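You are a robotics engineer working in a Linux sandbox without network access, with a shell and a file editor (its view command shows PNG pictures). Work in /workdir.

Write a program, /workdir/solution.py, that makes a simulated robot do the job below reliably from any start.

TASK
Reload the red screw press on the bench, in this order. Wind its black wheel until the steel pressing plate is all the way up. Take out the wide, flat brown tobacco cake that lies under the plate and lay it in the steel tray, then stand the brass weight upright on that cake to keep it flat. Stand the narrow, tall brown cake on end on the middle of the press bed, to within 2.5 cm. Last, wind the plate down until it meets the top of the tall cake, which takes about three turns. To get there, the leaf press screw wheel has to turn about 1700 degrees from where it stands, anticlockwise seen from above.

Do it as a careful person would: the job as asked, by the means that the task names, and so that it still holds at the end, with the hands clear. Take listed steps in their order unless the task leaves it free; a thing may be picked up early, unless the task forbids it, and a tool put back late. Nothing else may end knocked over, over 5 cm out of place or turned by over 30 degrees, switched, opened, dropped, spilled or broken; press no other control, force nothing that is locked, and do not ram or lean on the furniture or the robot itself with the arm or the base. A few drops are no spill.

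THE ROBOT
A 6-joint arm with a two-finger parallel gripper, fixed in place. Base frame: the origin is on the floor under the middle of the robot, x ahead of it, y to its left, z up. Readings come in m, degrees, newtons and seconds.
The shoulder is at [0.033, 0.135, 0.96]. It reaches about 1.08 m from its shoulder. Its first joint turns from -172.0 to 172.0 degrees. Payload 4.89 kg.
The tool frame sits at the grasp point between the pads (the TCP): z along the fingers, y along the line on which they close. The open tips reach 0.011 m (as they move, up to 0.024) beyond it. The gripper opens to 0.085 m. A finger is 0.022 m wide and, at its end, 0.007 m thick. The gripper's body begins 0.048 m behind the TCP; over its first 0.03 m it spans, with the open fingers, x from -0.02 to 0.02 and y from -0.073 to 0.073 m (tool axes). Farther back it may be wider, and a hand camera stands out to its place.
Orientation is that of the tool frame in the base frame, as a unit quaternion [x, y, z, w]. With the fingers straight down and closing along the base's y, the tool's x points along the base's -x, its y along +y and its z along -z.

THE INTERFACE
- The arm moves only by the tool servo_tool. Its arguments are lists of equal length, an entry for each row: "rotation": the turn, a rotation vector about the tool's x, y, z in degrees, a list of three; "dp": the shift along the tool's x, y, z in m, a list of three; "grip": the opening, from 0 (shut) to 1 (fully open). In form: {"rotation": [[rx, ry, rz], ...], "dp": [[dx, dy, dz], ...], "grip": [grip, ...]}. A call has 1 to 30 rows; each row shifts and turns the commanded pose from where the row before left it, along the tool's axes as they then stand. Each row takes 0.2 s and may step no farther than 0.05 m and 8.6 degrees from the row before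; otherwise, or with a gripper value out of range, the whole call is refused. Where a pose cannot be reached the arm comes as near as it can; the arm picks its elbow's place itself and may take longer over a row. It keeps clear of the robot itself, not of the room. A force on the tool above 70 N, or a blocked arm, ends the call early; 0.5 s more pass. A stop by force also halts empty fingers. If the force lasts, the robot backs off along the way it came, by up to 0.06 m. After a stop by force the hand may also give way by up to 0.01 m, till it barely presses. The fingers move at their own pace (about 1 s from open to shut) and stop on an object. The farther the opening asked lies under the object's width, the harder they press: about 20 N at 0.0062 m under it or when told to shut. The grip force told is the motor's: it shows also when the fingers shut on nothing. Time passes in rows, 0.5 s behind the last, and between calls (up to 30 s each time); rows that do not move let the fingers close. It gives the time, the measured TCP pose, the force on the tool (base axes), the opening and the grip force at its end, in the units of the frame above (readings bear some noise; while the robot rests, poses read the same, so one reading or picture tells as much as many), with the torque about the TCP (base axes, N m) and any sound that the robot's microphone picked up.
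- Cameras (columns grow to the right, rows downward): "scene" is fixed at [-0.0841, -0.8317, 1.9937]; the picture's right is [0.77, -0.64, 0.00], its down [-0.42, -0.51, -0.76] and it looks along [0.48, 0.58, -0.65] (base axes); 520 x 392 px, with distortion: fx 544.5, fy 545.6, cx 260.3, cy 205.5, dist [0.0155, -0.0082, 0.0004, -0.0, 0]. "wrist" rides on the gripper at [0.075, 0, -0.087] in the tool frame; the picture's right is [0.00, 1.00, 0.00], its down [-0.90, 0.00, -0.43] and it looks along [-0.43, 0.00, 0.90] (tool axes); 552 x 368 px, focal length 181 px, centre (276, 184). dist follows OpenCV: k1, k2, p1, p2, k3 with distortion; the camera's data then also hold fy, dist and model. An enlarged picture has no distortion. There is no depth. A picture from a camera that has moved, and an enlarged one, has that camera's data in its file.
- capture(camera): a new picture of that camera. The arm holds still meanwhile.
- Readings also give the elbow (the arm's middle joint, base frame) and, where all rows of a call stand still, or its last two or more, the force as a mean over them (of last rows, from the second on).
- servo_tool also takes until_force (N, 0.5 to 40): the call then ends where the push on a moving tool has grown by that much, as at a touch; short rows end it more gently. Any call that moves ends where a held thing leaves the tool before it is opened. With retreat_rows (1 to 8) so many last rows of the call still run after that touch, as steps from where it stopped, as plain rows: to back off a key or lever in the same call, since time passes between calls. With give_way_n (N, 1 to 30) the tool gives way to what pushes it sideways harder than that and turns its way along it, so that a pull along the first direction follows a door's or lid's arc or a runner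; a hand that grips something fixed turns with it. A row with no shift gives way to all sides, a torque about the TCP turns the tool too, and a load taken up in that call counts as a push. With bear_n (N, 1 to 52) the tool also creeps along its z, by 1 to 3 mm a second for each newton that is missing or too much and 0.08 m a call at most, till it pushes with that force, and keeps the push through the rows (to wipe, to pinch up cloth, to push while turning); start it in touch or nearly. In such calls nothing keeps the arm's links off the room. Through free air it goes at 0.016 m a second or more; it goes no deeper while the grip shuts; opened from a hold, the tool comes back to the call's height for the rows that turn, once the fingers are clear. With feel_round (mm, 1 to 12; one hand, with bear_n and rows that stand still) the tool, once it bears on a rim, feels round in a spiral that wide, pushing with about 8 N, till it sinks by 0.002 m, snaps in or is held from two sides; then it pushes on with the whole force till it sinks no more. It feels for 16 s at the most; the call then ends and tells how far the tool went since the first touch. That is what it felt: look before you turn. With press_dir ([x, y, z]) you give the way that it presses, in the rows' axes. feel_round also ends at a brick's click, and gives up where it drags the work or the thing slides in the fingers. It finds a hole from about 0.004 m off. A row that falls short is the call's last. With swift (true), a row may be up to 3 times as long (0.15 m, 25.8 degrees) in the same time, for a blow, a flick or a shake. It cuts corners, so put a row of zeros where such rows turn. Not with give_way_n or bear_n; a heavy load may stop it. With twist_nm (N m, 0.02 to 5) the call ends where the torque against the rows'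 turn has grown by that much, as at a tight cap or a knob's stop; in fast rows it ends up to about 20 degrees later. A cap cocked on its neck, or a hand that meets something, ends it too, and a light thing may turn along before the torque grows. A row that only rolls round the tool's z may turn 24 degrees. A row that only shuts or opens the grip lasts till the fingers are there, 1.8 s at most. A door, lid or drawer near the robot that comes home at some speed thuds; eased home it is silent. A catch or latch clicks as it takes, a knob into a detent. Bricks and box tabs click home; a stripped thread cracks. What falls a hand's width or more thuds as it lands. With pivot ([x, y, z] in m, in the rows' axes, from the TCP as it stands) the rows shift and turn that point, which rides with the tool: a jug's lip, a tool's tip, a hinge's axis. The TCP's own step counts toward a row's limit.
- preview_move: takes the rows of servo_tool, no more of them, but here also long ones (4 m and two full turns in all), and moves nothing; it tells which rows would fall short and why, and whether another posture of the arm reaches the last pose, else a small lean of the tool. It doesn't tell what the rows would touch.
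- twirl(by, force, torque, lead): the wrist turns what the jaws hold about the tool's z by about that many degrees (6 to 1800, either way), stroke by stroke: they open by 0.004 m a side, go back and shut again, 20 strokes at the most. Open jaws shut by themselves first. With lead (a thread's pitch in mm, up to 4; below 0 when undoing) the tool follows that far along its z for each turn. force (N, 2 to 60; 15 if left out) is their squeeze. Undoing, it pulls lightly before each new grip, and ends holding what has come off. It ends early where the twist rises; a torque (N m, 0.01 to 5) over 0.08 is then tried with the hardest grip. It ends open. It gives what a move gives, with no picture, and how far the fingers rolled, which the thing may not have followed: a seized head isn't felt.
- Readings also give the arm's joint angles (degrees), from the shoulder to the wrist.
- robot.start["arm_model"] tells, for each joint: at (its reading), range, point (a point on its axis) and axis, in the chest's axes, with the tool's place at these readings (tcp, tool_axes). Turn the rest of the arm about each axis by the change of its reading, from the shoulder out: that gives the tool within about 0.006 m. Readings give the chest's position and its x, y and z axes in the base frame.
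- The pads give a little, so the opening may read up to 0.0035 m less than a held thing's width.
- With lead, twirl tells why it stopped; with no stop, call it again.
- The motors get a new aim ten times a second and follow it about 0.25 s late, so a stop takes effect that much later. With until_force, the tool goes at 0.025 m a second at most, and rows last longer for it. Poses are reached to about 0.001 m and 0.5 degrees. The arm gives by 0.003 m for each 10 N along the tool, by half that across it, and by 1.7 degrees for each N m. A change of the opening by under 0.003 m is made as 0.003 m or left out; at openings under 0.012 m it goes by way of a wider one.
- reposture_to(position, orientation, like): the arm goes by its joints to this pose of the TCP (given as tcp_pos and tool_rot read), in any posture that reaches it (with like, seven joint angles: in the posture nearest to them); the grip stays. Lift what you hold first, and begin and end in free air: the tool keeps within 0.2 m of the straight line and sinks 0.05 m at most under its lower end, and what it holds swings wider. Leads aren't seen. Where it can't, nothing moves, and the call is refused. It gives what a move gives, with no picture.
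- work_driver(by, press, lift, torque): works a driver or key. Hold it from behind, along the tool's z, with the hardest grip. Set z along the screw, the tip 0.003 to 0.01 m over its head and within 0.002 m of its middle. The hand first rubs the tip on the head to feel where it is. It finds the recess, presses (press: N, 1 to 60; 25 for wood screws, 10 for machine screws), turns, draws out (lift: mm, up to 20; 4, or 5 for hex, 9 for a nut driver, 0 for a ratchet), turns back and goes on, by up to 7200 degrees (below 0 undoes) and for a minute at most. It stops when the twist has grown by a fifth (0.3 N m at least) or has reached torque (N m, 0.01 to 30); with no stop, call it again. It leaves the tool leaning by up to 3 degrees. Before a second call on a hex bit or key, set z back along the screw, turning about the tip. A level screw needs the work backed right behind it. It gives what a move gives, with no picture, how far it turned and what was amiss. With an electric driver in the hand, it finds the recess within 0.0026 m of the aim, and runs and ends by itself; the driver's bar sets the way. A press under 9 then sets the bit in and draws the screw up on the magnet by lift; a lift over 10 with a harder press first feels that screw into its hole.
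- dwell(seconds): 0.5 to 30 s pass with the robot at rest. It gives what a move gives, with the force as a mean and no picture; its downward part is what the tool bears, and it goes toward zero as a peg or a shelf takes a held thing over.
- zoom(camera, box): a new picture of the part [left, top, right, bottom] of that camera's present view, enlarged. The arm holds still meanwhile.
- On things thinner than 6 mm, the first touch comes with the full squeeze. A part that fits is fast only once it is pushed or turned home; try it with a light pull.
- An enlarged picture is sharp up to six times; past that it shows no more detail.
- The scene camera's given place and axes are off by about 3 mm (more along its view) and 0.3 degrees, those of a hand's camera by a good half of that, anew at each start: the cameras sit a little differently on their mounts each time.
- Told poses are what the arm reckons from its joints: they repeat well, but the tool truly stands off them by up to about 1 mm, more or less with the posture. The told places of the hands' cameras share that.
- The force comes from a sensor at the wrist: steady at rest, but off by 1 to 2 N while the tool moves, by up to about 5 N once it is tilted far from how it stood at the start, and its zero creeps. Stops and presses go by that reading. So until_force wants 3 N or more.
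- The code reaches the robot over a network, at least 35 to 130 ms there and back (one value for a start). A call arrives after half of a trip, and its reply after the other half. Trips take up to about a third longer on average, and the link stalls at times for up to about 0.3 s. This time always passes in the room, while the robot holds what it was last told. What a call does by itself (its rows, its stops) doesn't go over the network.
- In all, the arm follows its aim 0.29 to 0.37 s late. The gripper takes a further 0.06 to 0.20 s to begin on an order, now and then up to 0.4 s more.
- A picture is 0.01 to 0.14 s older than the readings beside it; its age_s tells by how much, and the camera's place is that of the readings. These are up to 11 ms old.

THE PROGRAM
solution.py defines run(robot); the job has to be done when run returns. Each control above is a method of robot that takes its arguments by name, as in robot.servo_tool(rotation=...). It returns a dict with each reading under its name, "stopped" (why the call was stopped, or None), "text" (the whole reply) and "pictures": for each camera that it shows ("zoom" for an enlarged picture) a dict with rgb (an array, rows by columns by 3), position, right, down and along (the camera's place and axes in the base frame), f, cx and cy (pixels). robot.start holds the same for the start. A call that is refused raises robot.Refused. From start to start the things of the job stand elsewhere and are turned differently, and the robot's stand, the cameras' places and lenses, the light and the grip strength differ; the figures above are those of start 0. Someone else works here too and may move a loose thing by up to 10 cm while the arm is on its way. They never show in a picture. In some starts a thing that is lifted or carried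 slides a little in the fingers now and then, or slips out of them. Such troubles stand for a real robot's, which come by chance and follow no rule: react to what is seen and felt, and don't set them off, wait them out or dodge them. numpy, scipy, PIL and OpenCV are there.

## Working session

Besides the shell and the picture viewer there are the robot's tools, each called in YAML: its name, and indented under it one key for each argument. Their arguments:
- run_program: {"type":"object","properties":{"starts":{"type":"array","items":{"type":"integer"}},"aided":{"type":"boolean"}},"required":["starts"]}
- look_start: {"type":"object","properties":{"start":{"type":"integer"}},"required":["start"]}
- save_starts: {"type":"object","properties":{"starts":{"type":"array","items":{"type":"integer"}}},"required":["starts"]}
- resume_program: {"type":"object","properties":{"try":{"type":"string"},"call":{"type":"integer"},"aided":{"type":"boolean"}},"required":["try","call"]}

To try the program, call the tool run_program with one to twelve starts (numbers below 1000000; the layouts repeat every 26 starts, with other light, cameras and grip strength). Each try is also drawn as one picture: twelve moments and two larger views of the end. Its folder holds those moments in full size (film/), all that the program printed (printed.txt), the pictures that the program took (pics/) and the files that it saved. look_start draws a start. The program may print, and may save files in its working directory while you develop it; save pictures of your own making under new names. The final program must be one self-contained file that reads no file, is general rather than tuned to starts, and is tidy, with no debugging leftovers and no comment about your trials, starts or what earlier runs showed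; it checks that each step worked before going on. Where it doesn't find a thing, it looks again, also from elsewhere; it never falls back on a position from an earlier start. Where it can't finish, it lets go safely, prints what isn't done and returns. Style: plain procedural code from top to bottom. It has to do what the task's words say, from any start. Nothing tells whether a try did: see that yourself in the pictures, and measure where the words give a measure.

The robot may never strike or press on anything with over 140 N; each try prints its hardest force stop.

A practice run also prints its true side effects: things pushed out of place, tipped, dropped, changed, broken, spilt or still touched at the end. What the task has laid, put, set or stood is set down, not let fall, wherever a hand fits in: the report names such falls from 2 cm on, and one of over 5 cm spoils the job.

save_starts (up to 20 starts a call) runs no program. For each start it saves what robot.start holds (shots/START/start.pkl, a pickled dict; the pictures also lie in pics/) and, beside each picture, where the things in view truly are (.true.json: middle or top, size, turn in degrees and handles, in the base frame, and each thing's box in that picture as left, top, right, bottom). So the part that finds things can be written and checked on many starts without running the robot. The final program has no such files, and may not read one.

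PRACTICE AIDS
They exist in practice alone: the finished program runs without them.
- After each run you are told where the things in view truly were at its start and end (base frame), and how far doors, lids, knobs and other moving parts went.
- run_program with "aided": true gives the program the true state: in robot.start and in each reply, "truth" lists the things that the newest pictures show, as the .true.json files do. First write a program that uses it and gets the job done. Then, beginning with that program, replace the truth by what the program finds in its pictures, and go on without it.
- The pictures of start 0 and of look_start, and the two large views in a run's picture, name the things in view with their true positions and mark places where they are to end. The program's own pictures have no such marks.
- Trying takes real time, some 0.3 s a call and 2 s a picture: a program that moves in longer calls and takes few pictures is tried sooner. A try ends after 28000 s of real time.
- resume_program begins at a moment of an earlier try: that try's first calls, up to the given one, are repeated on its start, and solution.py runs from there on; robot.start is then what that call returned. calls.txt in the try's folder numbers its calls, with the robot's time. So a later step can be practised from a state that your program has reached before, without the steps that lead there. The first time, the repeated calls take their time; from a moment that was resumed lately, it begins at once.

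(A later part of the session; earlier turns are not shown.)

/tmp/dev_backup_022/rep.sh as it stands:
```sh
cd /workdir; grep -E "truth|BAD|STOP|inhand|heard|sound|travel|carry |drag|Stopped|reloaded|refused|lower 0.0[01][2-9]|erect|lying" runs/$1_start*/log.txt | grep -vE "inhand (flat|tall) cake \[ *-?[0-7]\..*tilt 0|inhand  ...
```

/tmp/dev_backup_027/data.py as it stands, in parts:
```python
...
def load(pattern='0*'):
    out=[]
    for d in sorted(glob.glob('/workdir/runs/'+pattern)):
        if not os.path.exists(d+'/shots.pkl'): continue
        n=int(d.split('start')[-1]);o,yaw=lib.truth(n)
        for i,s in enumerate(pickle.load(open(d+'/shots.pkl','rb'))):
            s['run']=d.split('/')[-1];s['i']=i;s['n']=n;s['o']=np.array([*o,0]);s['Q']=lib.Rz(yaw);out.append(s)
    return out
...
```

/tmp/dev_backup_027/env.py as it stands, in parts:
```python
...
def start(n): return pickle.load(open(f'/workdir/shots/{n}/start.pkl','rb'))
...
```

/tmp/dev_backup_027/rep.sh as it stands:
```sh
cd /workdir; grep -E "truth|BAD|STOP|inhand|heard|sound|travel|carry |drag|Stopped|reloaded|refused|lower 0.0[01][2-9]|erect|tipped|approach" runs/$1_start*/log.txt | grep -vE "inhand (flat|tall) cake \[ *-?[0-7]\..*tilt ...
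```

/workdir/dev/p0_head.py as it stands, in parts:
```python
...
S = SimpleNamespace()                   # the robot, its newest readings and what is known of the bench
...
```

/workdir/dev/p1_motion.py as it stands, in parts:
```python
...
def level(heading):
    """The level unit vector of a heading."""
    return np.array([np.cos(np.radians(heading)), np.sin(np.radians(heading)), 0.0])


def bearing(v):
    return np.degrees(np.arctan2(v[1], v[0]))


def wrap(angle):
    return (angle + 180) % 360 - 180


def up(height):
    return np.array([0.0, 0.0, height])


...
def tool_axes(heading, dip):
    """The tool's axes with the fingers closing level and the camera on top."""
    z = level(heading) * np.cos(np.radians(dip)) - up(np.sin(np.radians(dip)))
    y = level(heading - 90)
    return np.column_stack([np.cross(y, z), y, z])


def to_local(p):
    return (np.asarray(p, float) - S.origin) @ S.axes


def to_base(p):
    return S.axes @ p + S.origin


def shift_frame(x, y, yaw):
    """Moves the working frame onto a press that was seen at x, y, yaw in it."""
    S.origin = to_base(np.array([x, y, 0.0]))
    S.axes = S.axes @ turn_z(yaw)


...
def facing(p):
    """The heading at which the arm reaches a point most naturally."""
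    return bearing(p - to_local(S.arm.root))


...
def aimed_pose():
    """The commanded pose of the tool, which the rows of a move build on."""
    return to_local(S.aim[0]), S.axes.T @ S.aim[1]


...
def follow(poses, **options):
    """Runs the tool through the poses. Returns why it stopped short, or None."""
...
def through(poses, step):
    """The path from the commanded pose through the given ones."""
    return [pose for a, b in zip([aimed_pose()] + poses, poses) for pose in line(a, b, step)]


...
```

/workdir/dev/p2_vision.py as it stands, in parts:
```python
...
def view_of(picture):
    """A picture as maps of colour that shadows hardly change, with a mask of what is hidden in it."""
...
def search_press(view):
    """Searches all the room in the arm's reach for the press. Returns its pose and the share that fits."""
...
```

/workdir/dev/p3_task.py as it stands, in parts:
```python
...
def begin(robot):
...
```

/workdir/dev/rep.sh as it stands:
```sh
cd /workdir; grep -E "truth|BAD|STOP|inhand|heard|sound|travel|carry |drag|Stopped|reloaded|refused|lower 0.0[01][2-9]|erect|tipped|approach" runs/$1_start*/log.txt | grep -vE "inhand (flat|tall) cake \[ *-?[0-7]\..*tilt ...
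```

run_program:
  starts: [70,75,78,79,80,81,83,86,87,93,95,101]
  aided: true

```text
start 70: the program ran to its end; ended at 279 s after 148 calls; force stops 0; side effects: none; picture: runs/033_start70/film.png
truly, at the start (base frame, m): leaf press screw wheel middle [0.839, 0.232, 1.119], turned to 1700.0 degrees (shut 0.0, open 2240.0); pressed tobacco cake middle [0.83, 0.23, 0.862], turned 90.0 degrees; parts tray top [0.8, -0.04, 0.824], turned -180.0 degrees; test weight middle [0.6, 0.1, 0.851], turned 90.0 degrees; pressed tobacco cake middle [0.61, 0.25, 0.842], turned 90.0 degrees; leaf press bed top [0.83, 0.23, 0.85], turned -90.0 degrees
truly, at the end (base frame, m): leaf press screw wheel middle [0.828, 0.221, 1.119], turned to 1094.5 degrees (shut 0.0, open 2240.0); pressed tobacco cake middle [0.783, -0.039, 0.836], turned 91.0 degrees; parts tray top [0.8, -0.04, 0.824], turned -180.0 degrees; test weight middle [0.784, -0.041, 0.879], turned 57.0 degrees; pressed tobacco cake middle [0.832, 0.233, 0.872], turned 57.0 degrees; leaf press bed top [0.83, 0.23, 0.85], turned -90.0 degrees; parts tray middle [0.8, -0.04, 0.835], turned -180.0 degrees; gloves drawer middle [0.695, 0.15, 0.701], slid to 0.0 (shut 0.0, open 0.348); leaf press platen middle [0.83, 0.23, 0.912], slid to 0.0274 (shut 0.0, open 0.056); leaf conditioner door middle [0.64, -0.371, 0.993], turned to 0.0 degrees (shut 0.0, open 110.0)
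truly, parts that move: leaf press screw wheel turns from 0 (shut) to 2240 (open) degrees: 1700 at the start, -0 to 1700.5 on the way, 1094.5 at the end; leaf press needle turns from 0 (shut) to 180 (open) degrees: -0 at the start, -0 to -0 on the way, -0 at the end; leaf press platen slides from 0 (shut) to 56 (open) mm: 42.5 at the start, 0 to 42.5 on the way, 27.4 at the end; gloves drawer slides from 0 (shut) to 348 (open) mm: 0 at the start, 0 to 0 on the way, 0 at the end; leaf conditioner door turns from 0 (shut) to 110 (open) degrees: 0 at the start, 0 to 0 on the way, 0 at the end; tags drawer slides from 0 (shut) to 348 (open) mm: 0 at the start, 0 to 0 on the way, 0 at the end
The press is reloaded. t 279.1 calls 148

start 75: the program ran to its end; ended at 10 s after 2 calls; force stops 0; side effects: none; picture: runs/033_start75/film.png
truly, at the start (base frame, m): leaf press screw wheel middle [0.282, -0.789, 1.119], turned to 1700.0 degrees (shut 0.0, open 2240.0); parts tray top [0.01, -0.75, 0.824], turned 90.0 degrees; test weight middle [0.15, -0.55, 0.851], turned 0.0 degrees; pressed tobacco cake middle [0.3, -0.56, 0.842], turned 0.0 degrees
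truly, at the end (base frame, m): leaf press screw wheel middle [0.282, -0.789, 1.119], turned to 1700.0 degrees (shut 0.0, open 2240.0); parts tray top [0.01, -0.75, 0.824], turned 90.0 degrees; test weight middle [0.15, -0.55, 0.851], turned 0.0 degrees; pressed tobacco cake middle [0.3, -0.56, 0.842], turned 0.0 degrees
truly, parts that move: leaf press screw wheel turns from 0 (shut) to 2240 (open) degrees: 1700 at the start, 1700 to 1700 on the way, 1700 at the end
Stopped: the arm could not be brought round to the press. Not done: wind the plate up, lay the flat cake in the tray, stand the weight on it, stand the tall cake on the bed, wind the plate down, check the tray. t 9.1 calls 1

start 78: the program ran to its end; ended at 412 s after 213 calls; force stops 0; side effects: none; picture: runs/033_start78/film.png
truly, at the start (base frame, m): leaf press screw wheel middle [0.789, -0.118, 1.119], turned to 1700.0 degrees (shut 0.0, open 2240.0); parts tray top [0.75, -0.39, 0.824], turned -180.0 degrees; test weight middle [0.55, -0.25, 0.851], turned 90.0 degrees; pressed tobacco cake middle [0.56, -0.1, 0.842], turned 90.0 degrees; leaf drying cabinet door middle [0.589, 0.418, 1.152], turned to 0.0 degrees (shut 0.0, open 110.0)
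truly, at the end (base frame, m): leaf press screw wheel middle [0.778, -0.129, 1.119], turned to 1093.7 degrees (shut 0.0, open 2240.0); pressed tobacco cake middle [0.73, -0.391, 0.836], turned 47.0 degrees; test weight middle [0.728, -0.393, 0.879], turned 86.0 degrees; parts tray middle [0.75, -0.39, 0.835], turned -180.0 degrees; leaf press platen middle [0.78, -0.12, 0.912], slid to 0.0273 (shut 0.0, open 0.056); gloves drawer middle [0.645, -0.2, 0.701], slid to 0.0 (shut 0.0, open 0.348); leaf conditioner door middle [0.59, -0.721, 0.993], turned to 0.0 degrees (shut 0.0, open 110.0)
truly, parts that move: leaf press screw wheel turns from 0 (shut) to 2240 (open) degrees: 1700 at the start, -0 to 1700.9 on the way, 1093.7 at the end; leaf drying cabinet door turns from 0 (shut) to 110 (open) degrees: 0 at the start, 0 to 0 on the way, 0 at the end; leaf press needle turns from 0 (shut) to 180 (open) degrees: -0 at the start, -0 to -0 on the way, -0 at the end; leaf press platen slides from 0 (shut) to 56 (open) mm: 42.5 at the start, 0 to 42.5 on the way, 27.3 at the end; gloves drawer slides from 0 (shut) to 348 (open) mm: 0 at the start, 0 to 0 on the way, 0 at the end; samples drawer slides from 0 (shut) to 348 (open) mm: 0 at the start, 0 to 0 on the way, 0 at the end; leaf drying cabinet heat dial turns from 0 (shut) to 120 (open) degrees: -0 at the start, -0 to -0 on the way, -0 at the end; leaf conditioner door turns from 0 (shut) to 110 (open) degrees: 0 at the start, 0 to 0 on the way, 0 at the end
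The press is reloaded. t 412.2 calls 213

start 79: the program ran to its end; ended at 285 s after 154 calls; force stops 0; side effects: none; picture: runs/033_start79/film.png
truly, at the start (base frame, m): leaf press screw wheel middle [0.839, 0.232, 1.119], turned to 1700.0 degrees (shut 0.0, open 2240.0); parts tray top [0.8, -0.04, 0.824], turned -180.0 degrees; test weight middle [0.6, 0.1, 0.851], turned 90.0 degrees; pressed tobacco cake middle [0.61, 0.25, 0.842], turned 90.0 degrees
truly, at the end (base frame, m): leaf press screw wheel middle [0.828, 0.221, 1.119], turned to 1094.8 degrees (shut 0.0, open 2240.0); pressed tobacco cake middle [0.783, -0.04, 0.836], turned 92.0 degrees; parts tray top [0.8, -0.04, 0.824], turned -180.0 degrees; test weight middle [0.785, -0.038, 0.879], turned 58.0 degrees; pressed tobacco cake middle [0.83, 0.236, 0.872], turned 55.0 degrees; parts tray middle [0.8, -0.04, 0.835], turned -180.0 degrees; gloves drawer middle [0.695, 0.15, 0.701], slid to 0.0 (shut 0.0, open 0.348); leaf press platen middle [0.83, 0.23, 0.912], slid to 0.0274 (shut 0.0, open 0.056); leaf conditioner door middle [0.64, -0.371, 0.993], turned to 0.0 degrees (shut 0.0, open 110.0)
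truly, parts that move: leaf press screw wheel turns from 0 (shut) to 2240 (open) degrees: 1700 at the start, -0 to 1700 on the way, 1094.8 at the end; leaf press needle turns from 0 (shut) to 180 (open) degrees: -0 at the start, -0 to -0 on the way, -0 at the end; leaf press platen slides from 0 (shut) to 56 (open) mm: 42.5 at the start, 0 to 42.5 on the way, 27.4 at the end; gloves drawer slides from 0 (shut) to 348 (open) mm: 0 at the start, 0 to 0 on the way, 0 at the end; leaf conditioner door turns from 0 (shut) to 110 (open) degrees: 0 at the start, 0 to 0 on the way, 0 at the end; tags drawer slides from 0 (shut) to 348 (open) mm: 0 at the start, 0 to 0 on the way, 0 at the end
The press is reloaded. t 285.2 calls 154

start 80: the program ran to its end; ended at 9 s after 2 calls; force stops 0; side effects: none; picture: runs/033_start80/film.png
truly, at the start (base frame, m): leaf press screw wheel middle [0.686, -0.359, 1.119], turned to 1700.0 degrees (shut 0.0, open 2240.0); parts tray top [0.467, -0.523, 0.824], turned 135.0 degrees; test weight middle [0.424, -0.283, 0.851], turned 45.0 degrees; pressed tobacco cake middle [0.537, -0.184, 0.842], turned 45.0 degrees; leaf conditioner door middle [0.119, -0.644, 0.993], turned to 0.0 degrees (shut 0.0, open 110.0)
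truly, at the end (base frame, m): leaf press screw wheel middle [0.686, -0.359, 1.119], turned to 1700.0 degrees (shut 0.0, open 2240.0); parts tray top [0.467, -0.523, 0.824], turned 135.0 degrees; test weight middle [0.424, -0.283, 0.851], turned 45.0 degrees; pressed tobacco cake middle [0.537, -0.184, 0.842], turned 45.0 degrees; leaf conditioner door middle [0.119, -0.644, 0.993], turned to 0.0 degrees (shut 0.0, open 110.0)
truly, parts that move: leaf press screw wheel turns from 0 (shut) to 2240 (open) degrees: 1700 at the start, 1700 to 1700 on the way, 1700 at the end; leaf conditioner door turns from 0 (shut) to 110 (open) degrees: 0 at the start, 0 to 0 on the way, 0 at the end
Stopped: the arm could not be brought round to the press. Not done: wind the plate up, lay the flat cake in the tray, stand the weight on it, stand the tall cake on the bed, wind the plate down, check the tray. t 8.2 calls 1

start 81: the program ran to its end; ended at 286 s after 158 calls; force stops 0; side effects: none; picture: runs/033_start81/film.png
truly, at the start (base frame, m): leaf press screw wheel middle [0.739, 0.332, 1.119], turned to 1700.0 degrees (shut 0.0, open 2240.0); parts tray top [0.7, 0.06, 0.824], turned -180.0 degrees; test weight middle [0.5, 0.2, 0.851], turned 90.0 degrees; pressed tobacco cake middle [0.51, 0.35, 0.842], turned 90.0 degrees
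truly, at the end (base frame, m): leaf press screw wheel middle [0.728, 0.321, 1.119], turned to 1094.6 degrees (shut 0.0, open 2240.0); pressed tobacco cake middle [0.68, 0.062, 0.836], turned 88.0 degrees; parts tray top [0.7, 0.06, 0.824], turned -180.0 degrees; test weight middle [0.678, 0.062, 0.879], turned 40.0 degrees; parts tray middle [0.7, 0.06, 0.835], turned -180.0 degrees; leaf conditioner door middle [0.539, -0.271, 0.993], turned to 0.0 degrees (shut 0.0, open 110.0); gloves drawer middle [0.595, 0.25, 0.701], slid to 0.0 (shut 0.0, open 0.348); leaf press platen middle [0.73, 0.33, 0.912], slid to 0.0274 (shut 0.0, open 0.056)
truly, parts that move: leaf press screw wheel turns from 0 (shut) to 2240 (open) degrees: 1700 at the start, -0 to 1700 on the way, 1094.6 at the end; leaf press needle turns from 0 (shut) to 180 (open) degrees: -0 at the start, -0 to -0 on the way, -0 at the end; leaf press platen slides from 0 (shut) to 56 (open) mm: 42.5 at the start, 0 to 42.5 on the way, 27.4 at the end; gloves drawer slides from 0 (shut) to 348 (open) mm: 0 at the start, 0 to 0 on the way, 0 at the end; leaf conditioner door turns from 0 (shut) to 110 (open) degrees: 0 at the start, 0 to 0 on the way, 0 at the end; tags drawer slides from 0 (shut) to 348 (open) mm: 0 at the start, 0 to 0 on the way, 0 at the end
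The press is reloaded. t 285.6 calls 158

start 83: the program ran to its end; ended at 292 s after 152 calls; force stops 0; side effects: none; picture: runs/033_start83/film.png
truly, at the start (base frame, m): leaf press screw wheel middle [0.324, 0.722, 1.119], turned to 1700.0 degrees (shut 0.0, open 2240.0); parts tray top [0.488, 0.502, 0.824], turned -135.0 degrees; test weight middle [0.247, 0.46, 0.851], turned 135.0 degrees; pressed tobacco cake middle [0.148, 0.573, 0.842], turned 135.0 degrees; leaf press bed top [0.318, 0.714, 0.85], turned -45.0 degrees
truly, at the end (base frame, m): leaf press screw wheel middle [0.323, 0.706, 1.119], turned to 1094.7 degrees (shut 0.0, open 2240.0); pressed tobacco cake middle [0.475, 0.489, 0.836], turned 136.0 degrees; parts tray top [0.488, 0.502, 0.824], turned -135.0 degrees; test weight middle [0.474, 0.489, 0.879], turned 89.0 degrees; parts tray middle [0.488, 0.502, 0.835], turned -135.0 degrees; leaf conditioner door middle [0.609, 0.154, 0.993], turned to 0.0 degrees (shut 0.0, open 110.0); gloves drawer middle [0.279, 0.562, 0.701], slid to 0.0 (shut 0.0, open 0.348); leaf press platen middle [0.318, 0.714, 0.912], slid to 0.0274 (shut 0.0, open 0.056)
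truly, parts that move: leaf press screw wheel turns from 0 (shut) to 2240 (open) degrees: 1700 at the start, 0 to 1700 on the way, 1094.7 at the end; leaf press needle turns from 0 (shut) to 180 (open) degrees: -0 at the start, -0 to -0 on the way, -0 at the end; leaf press platen slides from 0 (shut) to 56 (open) mm: 42.5 at the start, 0 to 42.5 on the way, 27.4 at the end; gloves drawer slides from 0 (shut) to 348 (open) mm: 0 at the start, 0 to 0 on the way, 0 at the end; leaf conditioner door turns from 0 (shut) to 110 (open) degrees: 0 at the start, 0 to 0 on the way, 0 at the end; tags drawer slides from 0 (shut) to 348 (open) mm: 0 at the start, 0 to 0 on the way, 0 at the end
The press is reloaded. t 291.7 calls 152

start 86: the program ran to its end; ended at 9 s after 2 calls; force stops 0; side effects: none; picture: runs/033_start86/film.png
truly, at the start (base frame, m): leaf press screw wheel middle [0.282, -0.789, 1.119], turned to 1700.0 degrees (shut 0.0, open 2240.0); parts tray top [0.01, -0.75, 0.824], turned 90.0 degrees; test weight middle [0.15, -0.55, 0.851], turned 0.0 degrees; pressed tobacco cake middle [0.3, -0.56, 0.842], turned 0.0 degrees; leaf press bed top [0.28, -0.78, 0.85], turned 180.0 degrees
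truly, at the end (base frame, m): leaf press screw wheel middle [0.282, -0.789, 1.119], turned to 1700.0 degrees (shut 0.0, open 2240.0); parts tray top [0.01, -0.75, 0.824], turned 90.0 degrees; test weight middle [0.15, -0.55, 0.851], turned 0.0 degrees; pressed tobacco cake middle [0.3, -0.56, 0.842], turned 0.0 degrees
truly, parts that move: leaf press screw wheel turns from 0 (shut) to 2240 (open) degrees: 1700 at the start, 1700 to 1700 on the way, 1700 at the end
Stopped: the arm could not be brought round to the press. Not done: wind the plate up, lay the flat cake in the tray, stand the weight on it, stand the tall cake on the bed, wind the plate down, check the tray. t 7.7 calls 1

start 87: the program ran to its end; ended at 8 s after 2 calls; force stops 0; side effects: none; picture: runs/033_start87/film.png
truly, at the start (base frame, m): leaf press screw wheel middle [0.686, -0.288, 1.119], turned to 1700.0 degrees (shut 0.0, open 2240.0); parts tray top [0.467, -0.453, 0.824], turned 135.0 degrees; test weight middle [0.424, -0.212, 0.851], turned 45.0 degrees; pressed tobacco cake middle [0.537, -0.113, 0.842], turned 45.0 degrees; leaf conditioner door middle [0.119, -0.573, 0.993], turned to 0.0 degrees (shut 0.0, open 110.0); leaf conditioner timer dial middle [-0.04, -0.731, 1.01], turned to -0.0 degrees (shut 0.0, open 120.0)
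truly, at the end (base frame, m): leaf press screw wheel middle [0.686, -0.288, 1.119], turned to 1700.0 degrees (shut 0.0, open 2240.0); parts tray top [0.467, -0.453, 0.824], turned 135.0 degrees; test weight middle [0.424, -0.212, 0.851], turned 45.0 degrees; pressed tobacco cake middle [0.537, -0.113, 0.842], turned 45.0 degrees; leaf conditioner door middle [0.119, -0.573, 0.993], turned to 0.0 degrees (shut 0.0, open 110.0); leaf conditioner timer dial middle [-0.04, -0.731, 1.01], turned to -0.0 degrees (shut 0.0, open 120.0)
truly, parts that move: leaf press screw wheel turns from 0 (shut) to 2240 (open) degrees: 1700 at the start, 1700 to 1700 on the way, 1700 at the end; leaf conditioner door turns from 0 (shut) to 110 (open) degrees: 0 at the start, 0 to 0 on the way, 0 at the end; leaf conditioner timer dial turns from 0 (shut) to 120 (open) degrees: -0 at the start, -0 to -0 on the way, -0 at the end
Stopped: the arm could not be brought round to the press. Not done: wind the plate up, lay the flat cake in the tray, stand the weight on it, stand the tall cake on the bed, wind the plate down, check the tray. t 7.4 calls 1

start 93: the program ran to its end; ended at 297 s after 156 calls; force stops 0; side effects: none; picture: runs/033_start93/film.png
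truly, at the start (base frame, m): leaf press screw wheel middle [0.394, 0.651, 1.119], turned to 1700.0 degrees (shut 0.0, open 2240.0); pressed tobacco cake middle [0.389, 0.643, 0.862], turned 135.0 degrees; parts tray top [0.559, 0.431, 0.824], turned -135.0 degrees; test weight middle [0.318, 0.389, 0.851], turned 135.0 degrees; pressed tobacco cake middle [0.219, 0.502, 0.842], turned 135.0 degrees; leaf press bed top [0.389, 0.643, 0.85], turned -45.0 degrees; leaf conditioner door middle [0.679, 0.083, 0.993], turned to 0.0 degrees (shut 0.0, open 110.0)
truly, at the end (base frame, m): leaf press screw wheel middle [0.394, 0.635, 1.119], turned to 1094.8 degrees (shut 0.0, open 2240.0); pressed tobacco cake middle [0.544, 0.419, 0.836], turned 143.0 degrees; parts tray top [0.559, 0.431, 0.824], turned -135.0 degrees; test weight middle [0.54, 0.421, 0.879], turned 89.0 degrees; pressed tobacco cake middle [0.388, 0.646, 0.872], turned 101.0 degrees; leaf press bed top [0.389, 0.643, 0.85], turned -45.0 degrees; parts tray middle [0.559, 0.431, 0.835], turned -135.0 degrees; gloves drawer middle [0.35, 0.491, 0.701], slid to 0.0 (shut 0.0, open 0.348); leaf press platen middle [0.389, 0.643, 0.912], slid to 0.0274 (shut 0.0, open 0.056); leaf conditioner door middle [0.679, 0.083, 0.993], turned to 0.0 degrees (shut 0.0, open 110.0)
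truly, parts that move: leaf press screw wheel turns from 0 (shut) to 2240 (open) degrees: 1700 at the start, -0 to 1700 on the way, 1094.8 at the end; leaf conditioner door turns from 0 (shut) to 110 (open) degrees: 0 at the start, 0 to 0 on the way, 0 at the end; leaf press platen slides from 0 (shut) to 56 (open) mm: 42.5 at the start, 0 to 42.5 on the way, 27.4 at the end; leaf press needle turns from 0 (shut) to 180 (open) degrees: -0 at the start, -0 to -0 on the way, -0 at the end; gloves drawer slides from 0 (shut) to 348 (open) mm: 0 at the start, 0 to 0 on the way, 0 at the end; tags drawer slides from 0 (shut) to 348 (open) mm: 0 at the start, 0 to 0 on the way, 0 at the end
The press is reloaded. t 296.6 calls 156

start 95: the program ran to its end; ended at 8 s after 2 calls; force stops 0; side effects: none; picture: runs/033_start95/film.png
truly, at the start (base frame, m): leaf press screw wheel middle [0.43, 0.686, 1.119], turned to 1700.0 degrees (shut 0.0, open 2240.0); pressed tobacco cake middle [0.424, 0.679, 0.862], turned 135.0 degrees; parts tray top [0.594, 0.467, 0.824], turned -135.0 degrees; test weight middle [0.354, 0.424, 0.851], turned 135.0 degrees; pressed tobacco cake middle [0.255, 0.537, 0.842], turned 135.0 degrees; leaf press bed top [0.424, 0.679, 0.85], turned -45.0 degrees
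truly, at the end (base frame, m): leaf press screw wheel middle [0.43, 0.686, 1.119], turned to 1700.0 degrees (shut 0.0, open 2240.0); pressed tobacco cake middle [0.424, 0.679, 0.862], turned 135.0 degrees; parts tray top [0.594, 0.467, 0.824], turned -135.0 degrees; test weight middle [0.354, 0.424, 0.851], turned 135.0 degrees; pressed tobacco cake middle [0.255, 0.537, 0.842], turned 135.0 degrees; leaf press bed top [0.424, 0.679, 0.85], turned -45.0 degrees
truly, parts that move: leaf press screw wheel turns from 0 (shut) to 2240 (open) degrees: 1700 at the start, 1700 to 1700 on the way, 1700 at the end
Stopped: the arm could not be brought round to the press. Not done: wind the plate up, lay the flat cake in the tray, stand the weight on it, stand the tall cake on the bed, wind the plate down, check the tray. t 7.1 calls 1

start 101: the program ran to its end; ended at 24 s after 8 calls; force stops 0; side effects: none; picture: runs/033_start101/film.png
truly, at the start (base frame, m): leaf press screw wheel middle [0.282, -0.789, 1.119], turned to 1700.0 degrees (shut 0.0, open 2240.0); parts tray top [0.01, -0.75, 0.824], turned 90.0 degrees; test weight middle [0.15, -0.55, 0.851], turned 0.0 degrees; pressed tobacco cake middle [0.3, -0.56, 0.842], turned 0.0 degrees
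truly, at the end (base frame, m): leaf press screw wheel middle [0.282, -0.789, 1.119], turned to 1700.0 degrees (shut 0.0, open 2240.0); pressed tobacco cake middle [0.28, -0.78, 0.862], turned 0.0 degrees; parts tray top [0.01, -0.75, 0.824], turned 90.0 degrees; test weight middle [0.15, -0.55, 0.851], turned 0.0 degrees; pressed tobacco cake middle [0.3, -0.56, 0.842], turned 0.0 degrees; leaf press bed top [0.28, -0.78, 0.85], turned 180.0 degrees
truly, parts that move: leaf press screw wheel turns from 0 (shut) to 2240 (open) degrees: 1700 at the start, 1700 to 1700 on the way, 1700 at the end
Stopped: the arm could not be brought round to the press. Not done: wind the plate up, lay the flat cake in the tray, stand the weight on it, stand the tall cake on the bed, wind the plate down, check the tray. t 23.1 calls 7
```

```bash
cd /workdir && for n in 75 80 86 87 95 101; do echo == $n; cut -c1-250 runs/033_start$n/log.txt; cat runs/033_start$n/calls.txt; done; sh dev/rep.sh 033 | grep -v Stopped
```

```text
== 75
[0.0] STEP wind the plate up
[0.0] sightings [(array([  0.2686,  -0.7809, -91.1578]), np.float64(0.6953125)), (array([  0.7607,  -0.6954, -89.6097]), np.float64(0.3968253968253968))]
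Stopped: the arm could not be brought round to the press. Not done: wind the plate up, lay the flat cake in the tray, stand the weight on it, stand the tall cake on the bed, wind the plate down, check the tray.
1 9.1 s servo_tool
2 10.1 s servo_tool
== 80
[0.0] STEP wind the plate up
[0.0] sightings [(array([  0.676 ,  -0.3562, -44.9243]), np.float64(0.7934782608695652)), (array([  0.6813,  -0.3525, -44.928 ]), np.float64(0.640625))]
Stopped: the arm could not be brought round to the press. Not done: wind the plate up, lay the flat cake in the tray, stand the weight on it, stand the tall cake on the bed, wind the plate down, check the tray.
1 8.2 s servo_tool
2 9.2 s servo_tool
== 86
[0.0] STEP wind the plate up
[0.0] sightings [(array([  0.2778,  -0.7799, -89.8372]), np.float64(0.8131868131868132)), (array([  0.2794,  -0.7845, -89.5887]), np.float64(0.6421052631578947))]
Stopped: the arm could not be brought round to the press. Not done: wind the plate up, lay the flat cake in the tray, stand the weight on it, stand the tall cake on the bed, wind the plate down, check the tray.
1 7.7 s servo_tool
2 8.5 s servo_tool
== 87
[0.0] STEP wind the plate up
[0.0] sightings [(array([  0.6838,  -0.286 , -45.0819]), np.float64(0.703125)), (array([  0.684 ,  -0.2856, -49.6473]), np.float64(0.4))]
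Stopped: the arm could not be brought round to the press. Not done: wind the plate up, lay the flat cake in the tray, stand the weight on it, stand the tall cake on the bed, wind the plate down, check the tray.
1 7.4 s servo_tool
2 8.3 s servo_tool
== 95
[0.0] STEP wind the plate up
[0.0] sightings [(array([ 0.4296,  0.6762, 45.5299]), np.float64(0.7734375)), (array([ 0.4236,  0.6796, 44.6134]), np.float64(0.4453125))]
Stopped: the arm could not be brought round to the press. Not done: wind the plate up, lay the flat cake in the tray, stand the weight on it, stand the tall cake on the bed, wind the plate down, check the tray.
1 7.1 s servo_tool
2 8.0 s servo_tool
== 101
[0.0] STEP wind the plate up
[19.1] sightings [(array([  0.2714,  -0.7819, -89.5507]), np.float64(0.43137254901960786)), (array([  0.7577,  -0.6882, -89.5599]), np.float64(0.421875)), (array([  0.8707,  -0.4525, -80.003 ]), np.float64(0.06451612903225806)), (array([  0.2745,  -0
Stopped: the arm could not be brought round to the press. Not done: wind the plate up, lay the flat cake in the tray, stand the weight on it, stand the tall cake on the bed, wind the plate down, check the tray.
1 7.8 s servo_tool
2 7.8 s zoom
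3 12.3 s servo_tool
4 14.6 s servo_tool
5 14.7 s zoom
6 19.1 s servo_tool
7 23.1 s servo_tool
8 24.0 s servo_tool
start70/ inhand tall cake [-2.3459  0.1017  6.9905] tilt 1 at [-0.0616 -0.001   0.891 ] gap 0.0371 t 192.3
start70/ The press is reloaded.
start78/ call 58 servo_tool STOP stopped in row 9: the held thing left the tool [3.5, 1.1, 0.4]
start78/ inhand flat cake [-10.48    -4.765   56.2856] tilt 43 at [-0.1061 -0.0094  0.849 ] gap 0.014 t 121.6
start78/ [121.6] carry 0.014 [3.5047 1.085  0.4   ] stopped in row 9: the held thing left the tool
start78/ [135.8]   tipped flat cake [-0.107 -0.01   0.849] tilt 132 az -4 [1. 1. 1.] [(2.06, 132), (0.72, 0)] true tilt 43 err [-1.4 -1.  -0.1]
start78/ [135.8] erect shifting_grasps z [ 0.705  -0.0541 -0.7071] y [-0.0765 -0.9971  0.    ] 0.06 to [-0.1688  0.1019  0.8742] [ 0.6905 -0.1524 -0.7071]
start78/ [157.5] approach None [2.7025 0.5884 0.8   ] [-0.1649  0.6976 -0.0188]
start78/ inhand flat cake [-1.202  -0.0803 16.199 ] tilt 43 at [-0.1586  0.0998  0.862 ] gap 0.0589 t 163.5
start78/ truth flat cake [-0.1586  0.0998  0.849 ] -> [-0.1536  0.1018  0.832 ] tilt 0 yaw 43.0 tcp [-0.1688  0.1019  0.862 ]
start78/ [181.4]   tipped flat cake [-0.155  0.101  0.831] tilt 0 az 0 [1. 1. 1.] [(1.83, 8), (1.76, 0)] true tilt 0 err [-1.2 -1.1 -0.5]
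start78/ call 96 servo_tool STOP stopped in row 5: the held thing left the tool [1.2, 1.3, 0.7]
start78/ inhand flat cake [-40.1189  -0.1292  47.2762] tilt 0 at [-0.1556  0.0998  0.832 ] gap 0.0242 t 206.3
start78/ [206.3] carry 0.0242 [1.2056 1.2948 0.7   ] stopped in row 5: the held thing left the tool
start78/ [220.9]   tipped flat cake [-0.157  0.098  0.831] tilt 0 az 0 [0.98 1.   1.  ] [(1.81, 8), (1.74, 0)] true tilt 0 err [-1.  -1.8 -0.5]
start78/ The press is reloaded.
start79/ inhand weight [-1.9089 -0.142   5.8332] tilt 1 at [-0.0454 -0.2729  0.879 ] gap 0.0417 t 170.1
start79/ [170.1] lower 0.0058 True [-1.296  -0.6086 -2.9   ] 0.0417
start79/ [171.4] lower 0.0058 True [-0.6954 -0.7046 -2.5   ] 0.0417
start79/ [199.2] lower 0.0046 True [-1.8855 -2.2125  0.4   ] 0.0372
start79/ [200.4] lower 0.0046 True [-1.6868 -2.0112 -0.3   ] 0.0372
start79/ The press is reloaded.
start81/ [11.3] travel [-0.33 -0.06  1.  ] room 0.0157 enough 0.0164 2
start81/ The press is reloaded.
start83/ inhand weight [5.8619 0.7806 6.2184] tilt 0 at [-0.1572 -0.2337  0.899 ] gap 0.0416 t 164.7
start83/ truth tall cake [-0.0559  0.0007  0.872 ] -> [-0.0573  0.0035  0.872 ] tilt 0 yaw 111.0 tcp [-0.0665 -0.001   0.8739]
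start83/ The press is reloaded.
start93/ inhand flat cake [-11.04    -0.3436   7.4054] tilt 2 at [-0.0628 -0.0001  0.864 ] gap 0.0583 t 108.8
start93/ [110.3] lower 0.0039 True [-3.3235  3.0404  4.2   ] 0.0583
start93/ inhand flat cake [-6.6967 -0.0324 12.2838] tilt 1 at [-0.1632 -0.2363  0.88  ] gap 0.0589 t 130.4
start93/ inhand weight [0.4033 0.2473 3.6064] tilt 1 at [-0.0522 -0.2667  0.896 ] gap 0.0415 t 171.2
start93/ [175.2] lower 0.0027 True [-3.6063  1.909   1.1   ] 0.0415
start93/ The press is reloaded.
```

```bash
cd /workdir && cat > dev/x12.py <<'EOF'

def run(robot):
    begin(robot)
    pictures = S.robot.start["pictures"]
    shift_frame(*search_press(view_of(pictures["scene"]))[0])
    print("start", robot.start["joint angles"], robot.start["tcp_pos"])
    root, heading, (p, R) = to_local(S.arm.root), facing(up(1)), aimed_pose()
    bearings = bearing(p - root) + np.linspace(0, 1, 6) * wrap(heading - bearing(p - root))
    poses = through([(root + 0.38 * level(b) + up(0.34), tool_axes(b + 160, 90)) for b in bearings], 0.04)
    print(len(poses), "heading in base", wrap(heading + bearing(S.axes[:, 0])))
    follow(poses)
    print([l for l in S.now["text"].split("\n") if "reach" in l or "joint a" in l or "tcp" in l], to_base(poses[-1][0]))
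EOF
cat dev/p0_head.py dev/p1_motion.py dev/p2_vision.py dev/p3_task.py dev/x12.py dev/p9_dev.py > solution.py
```

```text
(no output)
```

run_program:
  starts: [75,80,87,95]
  aided: true

```text
start 75: the program ran to its end; ended at 6 s after 1 calls; force stops 0; side effects: none; picture: runs/034_start75/film.png
truly, at the start (base frame, m): leaf press screw wheel middle [0.282, -0.789, 1.119], turned to 1700.0 degrees (shut 0.0, open 2240.0); parts tray top [0.01, -0.75, 0.824], turned 90.0 degrees; test weight middle [0.15, -0.55, 0.851], turned 0.0 degrees; pressed tobacco cake middle [0.3, -0.56, 0.842], turned 0.0 degrees
truly, at the end (base frame, m): leaf press screw wheel middle [0.282, -0.789, 1.119], turned to 1700.0 degrees (shut 0.0, open 2240.0); parts tray top [0.01, -0.75, 0.824], turned 90.0 degrees; test weight middle [0.15, -0.55, 0.851], turned 0.0 degrees; pressed tobacco cake middle [0.3, -0.56, 0.842], turned 0.0 degrees
truly, parts that move: leaf press screw wheel turns from 0 (shut) to 2240 (open) degrees: 1700 at the start, 1700 to 1700 on the way, 1700 at the end

start 80: the program ran to its end; ended at 6 s after 1 calls; force stops 0; side effects: none; picture: runs/034_start80/film.png
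truly, at the start (base frame, m): leaf press screw wheel middle [0.686, -0.359, 1.119], turned to 1700.0 degrees (shut 0.0, open 2240.0); parts tray top [0.467, -0.523, 0.824], turned 135.0 degrees; test weight middle [0.424, -0.283, 0.851], turned 45.0 degrees; pressed tobacco cake middle [0.537, -0.184, 0.842], turned 45.0 degrees; leaf conditioner door middle [0.119, -0.644, 0.993], turned to 0.0 degrees (shut 0.0, open 110.0)
truly, at the end (base frame, m): leaf press screw wheel middle [0.686, -0.359, 1.119], turned to 1700.0 degrees (shut 0.0, open 2240.0); parts tray top [0.467, -0.523, 0.824], turned 135.0 degrees; test weight middle [0.424, -0.283, 0.851], turned 45.0 degrees; pressed tobacco cake middle [0.537, -0.184, 0.842], turned 45.0 degrees; leaf conditioner door middle [0.119, -0.644, 0.993], turned to 0.0 degrees (shut 0.0, open 110.0)
truly, parts that move: leaf press screw wheel turns from 0 (shut) to 2240 (open) degrees: 1700 at the start, 1700 to 1700 on the way, 1700 at the end; leaf conditioner door turns from 0 (shut) to 110 (open) degrees: 0 at the start, 0 to 0 on the way, 0 at the end

start 87: the program ran to its end; ended at 4 s after 1 calls; force stops 0; side effects: none; picture: runs/034_start87/film.png
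truly, at the start (base frame, m): leaf press screw wheel middle [0.686, -0.288, 1.119], turned to 1700.0 degrees (shut 0.0, open 2240.0); parts tray top [0.467, -0.453, 0.824], turned 135.0 degrees; test weight middle [0.424, -0.212, 0.851], turned 45.0 degrees; pressed tobacco cake middle [0.537, -0.113, 0.842], turned 45.0 degrees; leaf conditioner door middle [0.119, -0.573, 0.993], turned to 0.0 degrees (shut 0.0, open 110.0); leaf conditioner timer dial middle [-0.04, -0.731, 1.01], turned to -0.0 degrees (shut 0.0, open 120.0)
truly, at the end (base frame, m): leaf press screw wheel middle [0.686, -0.288, 1.119], turned to 1700.0 degrees (shut 0.0, open 2240.0); parts tray top [0.467, -0.453, 0.824], turned 135.0 degrees; test weight middle [0.424, -0.212, 0.851], turned 45.0 degrees; pressed tobacco cake middle [0.537, -0.113, 0.842], turned 45.0 degrees; leaf conditioner door middle [0.119, -0.573, 0.993], turned to 0.0 degrees (shut 0.0, open 110.0); leaf conditioner timer dial middle [-0.04, -0.731, 1.01], turned to -0.0 degrees (shut 0.0, open 120.0)
truly, parts that move: leaf press screw wheel turns from 0 (shut) to 2240 (open) degrees: 1700 at the start, 1700 to 1700 on the way, 1700 at the end; leaf conditioner door turns from 0 (shut) to 110 (open) degrees: 0 at the start, 0 to 0 on the way, 0 at the end; leaf conditioner timer dial turns from 0 (shut) to 120 (open) degrees: -0 at the start, -0 to -0 on the way, -0 at the end

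start 95: the program ran to its end; ended at 5 s after 1 calls; force stops 0; side effects: none; picture: runs/034_start95/film.png
truly, at the start (base frame, m): leaf press screw wheel middle [0.43, 0.686, 1.119], turned to 1700.0 degrees (shut 0.0, open 2240.0); pressed tobacco cake middle [0.424, 0.679, 0.862], turned 135.0 degrees; parts tray top [0.594, 0.467, 0.824], turned -135.0 degrees; test weight middle [0.354, 0.424, 0.851], turned 135.0 degrees; pressed tobacco cake middle [0.255, 0.537, 0.842], turned 135.0 degrees; leaf press bed top [0.424, 0.679, 0.85], turned -45.0 degrees
truly, at the end (base frame, m): leaf press screw wheel middle [0.43, 0.686, 1.119], turned to 1700.0 degrees (shut 0.0, open 2240.0); pressed tobacco cake middle [0.424, 0.679, 0.862], turned 135.0 degrees; parts tray top [0.594, 0.467, 0.824], turned -135.0 degrees; test weight middle [0.354, 0.424, 0.851], turned 135.0 degrees; pressed tobacco cake middle [0.255, 0.537, 0.842], turned 135.0 degrees; leaf press bed top [0.424, 0.679, 0.85], turned -45.0 degrees
truly, parts that move: leaf press screw wheel turns from 0 (shut) to 2240 (open) degrees: 1700 at the start, 1700 to 1700 on the way, 1700 at the end
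```

```bash
cd /workdir && cat runs/034_start*/log.txt | cut -c1-400; python3 - <<'EOF'
import pickle
for n in range(0,46):
    s=pickle.load(open(f'/workdir/shots/{n}/start.pkl','rb')); print(n,s['joint angles'],s['tcp_pos'],s['tool_rot']) if n<8 or s['joint angles'][0]!=11.4 else None
EOF
```

```text
start [-15.5, -9.0, 0.0, 85.5, 76.5, 90.1, -15.6] [0.4954, 0.0182, 1.2292]
18 heading in base -75.05062745176076
['tcp_pos: [0.2294, -0.337, 1.2999]', 'joint angles: [-84.2, -13.9, 0.0, 78.3, 64.6, 89.9, -0.9]', "out of reach, approached as far as the arm can: row 16 (row 16: the arm would meet the robot's body; short by 0.01 m and 2.0 degrees)"] [ 0.1581 -0.3671  1.3   ]
start [-84.4, -6.1, 0.0, 77.8, 71.7, 90.1, -84.3] [0.2347, -0.4118, 1.2633]
23 heading in base -30.040319555397645
['tcp_pos: [0.2138, -0.3621, 1.2921]', 'joint angles: [-86.9, -12.0, 0.0, 78.2, 66.2, 90.0, -17.3]', "out of reach, approached as far as the arm can: row 11 (row 11: the arm would meet the robot's body; short by 0.004 m and 4.0 degrees)"] [ 0.3891 -0.1902  1.2999]
start [-93.3, -2.0, 0.0, 73.9, 72.1, 90.0, -93.1] [0.1674, -0.4657, 1.2648]
24 heading in base -24.62269372114065
['tcp_pos: [0.1594, -0.4307, 1.2775]', 'joint angles: [-94.7, -6.4, 0.0, 76.0, 69.9, 90.0, -59.4]', "out of reach, approached as far as the arm can: row 6 (row 6: the arm would meet the robot's body; short by 0.007 m and 6.0 degrees)"] [ 0.4055 -0.1584  1.3   ]
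start [86.3, -9.8, 0.0, 72.7, 63.0, 89.9, 86.2] [-0.0493, 0.3851, 1.3153]
23 heading in base 61.35174672748002
['tcp_pos: [-0.0476, 0.3792, 1.3109]', 'joint angles: [85.9, -10.9, 0.0, 74.3, 63.5, 89.9, 60.0]', "out of reach, approached as far as the arm can: row 5 (row 5: the arm would meet the robot's body; short by 0.002 m and 7.0 degrees)"] [0.2423 0.3334 1.3   ]
0 [11.4, -16.2, 0.0, 73.2, 56.9, 90.0, 11.5] [0.337, 0.1928, 1.3399] [0.0, 1.0, 0.0, 0.0]
1 [43.2, -15.4, 0.0, 77.3, 61.9, 89.9, 43.2] [0.2104, 0.3259, 1.3124] [-0.001, 1.0, 0.001, 0.0]
2 [-62.6, -15.6, 0.0, 72.0, 56.4, 90.0, -62.6] [0.3227, -0.2156, 1.3439] [0.0, 1.0, 0.0, 0.0]
3 [-31.0, -20.4, 0.0, 83.1, 62.7, 90.0, -31.0] [0.386, -0.0395, 1.2961] [0.0, 1.0, 0.0, 0.0]
4 [-18.2, -10.6, 0.0, 81.5, 70.9, 90.0, -18.1] [0.4748, 0.0052, 1.264] [0.001, 1.0, 0.0, 0.001]
5 [46.3, -6.5, 0.0, 78.1, 71.7, 90.0, 46.3] [0.2559, 0.3989, 1.2641] [0.0, 1.0, 0.0, 0.001]
6 [-0.1, -11.7, 0.0, 82.2, 70.7, 90.0, -0.2] [0.4443, 0.1334, 1.2647] [-0.001, 1.0, 0.0, 0.001]
7 [-2.6, -12.2, 0.0, 82.8, 70.5, 90.0, -2.7] [0.4451, 0.1169, 1.264] [-0.001, 1.0, 0.0, 0.0]
8 [-15.5, -9.0, 0.0, 85.4, 76.4, 90.1, -15.5] [0.4949, 0.0178, 1.2299] [0.001, 1.0, -0.001, 0.0]
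9 [-5.5, -15.9, 0.0, 70.4, 54.5, 89.9, -5.5] [0.3738, 0.1049, 1.3547] [0.0, 1.0, 0.001, 0.0]
10 [-72.9, -14.0, 0.0, 69.5, 55.4, 90.0, -72.9] [0.282, -0.2662, 1.352] [0.0, 1.0, 0.001, -0.001]
11 [-38.2, -17.6, 0.0, 74.7, 57.2, 90.0, -38.2] [0.3798, -0.0809, 1.336] [0.0, 1.0, 0.0, 0.001]
12 [-12.8, -9.5, 0.0, 80.7, 71.3, 90.0, -12.8] [0.4808, 0.042, 1.264] [0.0, 1.0, -0.001, 0.001]
13 [-8.1, -20.6, 0.0, 84.3, 63.7, 90.0, -8.1] [0.3776, 0.0901, 1.2899] [0.0, 1.0, 0.0, 0.0]
14 [16.7, -10.2, 0.0, 71.0, 60.8, 90.0, 16.6] [0.3729, 0.2343, 1.3275] [-0.001, 1.0, 0.0, 0.0]
15 [-6.4, -9.3, 0.0, 80.4, 71.2, 90.0, -6.5] [0.4748, 0.088, 1.2643] [0.0, 1.0, 0.0, 0.001]
16 [4.1, -8.0, 0.0, 79.4, 71.4, 90.0, 4.1] [0.4617, 0.1627, 1.2637] [0.001, 1.0, 0.0, 0.0]
17 [48.6, -13.2, 0.0, 71.9, 58.8, 90.0, 48.8] [0.1825, 0.3424, 1.3357] [0.001, 1.0, 0.001, 0.0]
18 [-48.7, -9.0, 0.0, 80.2, 71.2, 90.0, -48.8] [0.4276, -0.2157, 1.2646] [-0.001, 1.0, -0.001, 0.0]
19 [13.8, -9.7, 0.0, 69.3, 59.6, 90.0, 13.8] [0.3838, 0.2172, 1.3355] [0.0, 1.0, 0.0, 0.0]
20 [-14.3, -10.6, 0.0, 81.5, 70.9, 90.1, -14.3] [0.4726, 0.0329, 1.2639] [0.0, 1.0, -0.001, 0.0]
21 [-60.4, -18.4, 0.0, 80.3, 61.9, 90.0, -60.3] [0.3307, -0.2042, 1.3055] [0.0, 1.0, 0.0, 0.0]
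22 [-89.2, -5.4, 0.0, 77.1, 71.7, 90.0, -89.2] [0.2002, -0.4299, 1.2639] [0.0, 1.0, 0.0, 0.0]
23 [-63.5, -12.3, 0.0, 63.1, 50.8, 90.0, -63.6] [0.3193, -0.2207, 1.3813] [0.0, 1.0, -0.001, 0.0]
24 [-22.9, -19.3, 0.0, 79.5, 60.2, 90.0, -22.9] [0.3879, 0.0067, 1.314] [0.001, 1.0, 0.0, 0.0]
25 [40.9, -15.7, 0.0, 77.8, 62.0, 90.0, 40.9] [0.2223, 0.3178, 1.3104] [0.0, 1.0, 0.0, 0.0]
26 [-37.8, -9.4, 0.0, 64.8, 55.4, 90.0, -37.8] [0.4213, -0.1102, 1.36] [-0.001, 1.0, 0.0, 0.0]
27 [31.6, -5.4, 0.0, 77.1, 71.8, 89.8, 31.8] [0.358, 0.3416, 1.2644] [0.002, 1.0, 0.002, 0.0]
28 [-53.7, -17.0, 0.0, 74.4, 57.4, 90.1, -53.6] [0.349, -0.1674, 1.3355] [0.0, 1.0, 0.0, -0.001]
29 [6.6, -19.8, 0.0, 83.0, 63.4, 90.0, 6.6] [0.349, 0.1684, 1.2954] [0.0, 1.0, 0.0, 0.003]
30 [-38.4, -10.3, 0.0, 81.3, 70.9, 90.1, -38.3] [0.4519, -0.1401, 1.2638] [0.001, 1.0, -0.001, -0.001]
31 [90.8, -9.4, 0.0, 73.2, 63.6, 89.9, 91.2] [-0.0798, 0.3792, 1.3108] [0.003, 1.0, -0.001, -0.001]
32 [-10.9, -6.2, 0.0, 77.9, 71.7, 90.0, -11.0] [0.5039, 0.0513, 1.2641] [-0.001, 1.0, 0.0, 0.001]
33 [-24.6, -10.6, 0.0, 81.5, 70.9, 90.0, -24.7] [0.4725, -0.0415, 1.2639] [-0.001, 1.0, 0.0, 0.0]
34 [-49.5, -9.6, 0.0, 80.7, 71.1, 90.0, -49.5] [0.422, -0.2169, 1.2642] [0.0, 1.0, 0.0, 0.0]
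35 [-17.6, -10.6, 0.0, 81.5, 70.9, 90.0, -17.6] [0.4742, 0.009, 1.2643] [0.0, 1.0, -0.001, 0.001]
36 [-10.8, -16.6, 0.0, 71.9, 55.3, 90.0, -10.9] [0.3805, 0.0751, 1.3488] [0.0, 1.0, 0.0, 0.001]
37 [-83.8, -13.0, 0.0, 69.2, 56.3, 90.0, -83.8] [0.2289, -0.314, 1.3501] [0.0, 1.0, -0.001, 0.0]
38 [-8.1, -17.8, 0.0, 75.3, 57.6, 90.0, -8.2] [0.377, 0.0903, 1.333] [-0.001, 1.0, 0.0, 0.0]
39 [-79.4, -3.8, 0.0, 67.1, 63.3, 90.0, -79.4] [0.2695, -0.39, 1.318] [0.0, 1.0, 0.0, 0.0]
40 [-22.1, -12.9, 0.0, 83.3, 70.4, 90.0, -22.1] [0.4575, -0.0164, 1.2637] [-0.001, 1.0, 0.0, 0.0]
41 [53.7, -8.8, 0.0, 80.0, 71.3, 90.0, 53.6] [0.1929, 0.4068, 1.2643] [0.0, 1.0, 0.0, 0.0]
42 [2.1, -10.2, 0.0, 81.3, 71.0, 90.0, 2.1] [0.4501, 0.1484, 1.2636] [0.0, 1.0, 0.0, 0.0]
43 [28.7, -14.7, 0.0, 71.6, 57.0, 89.9, 28.7] [0.2774, 0.2719, 1.3431] [0.0, 1.0, 0.001, 0.0]
44 [-23.8, -17.3, 0.0, 73.3, 56.0, 90.0, -23.8] [0.3875, 0.0021, 1.3433] [-0.001, 1.0, 0.0, 0.0]
45 [33.5, -14.4, 0.0, 71.7, 57.4, 90.0, 33.6] [0.2569, 0.2911, 1.3415] [0.0, 1.0, 0.0, 0.001]
```

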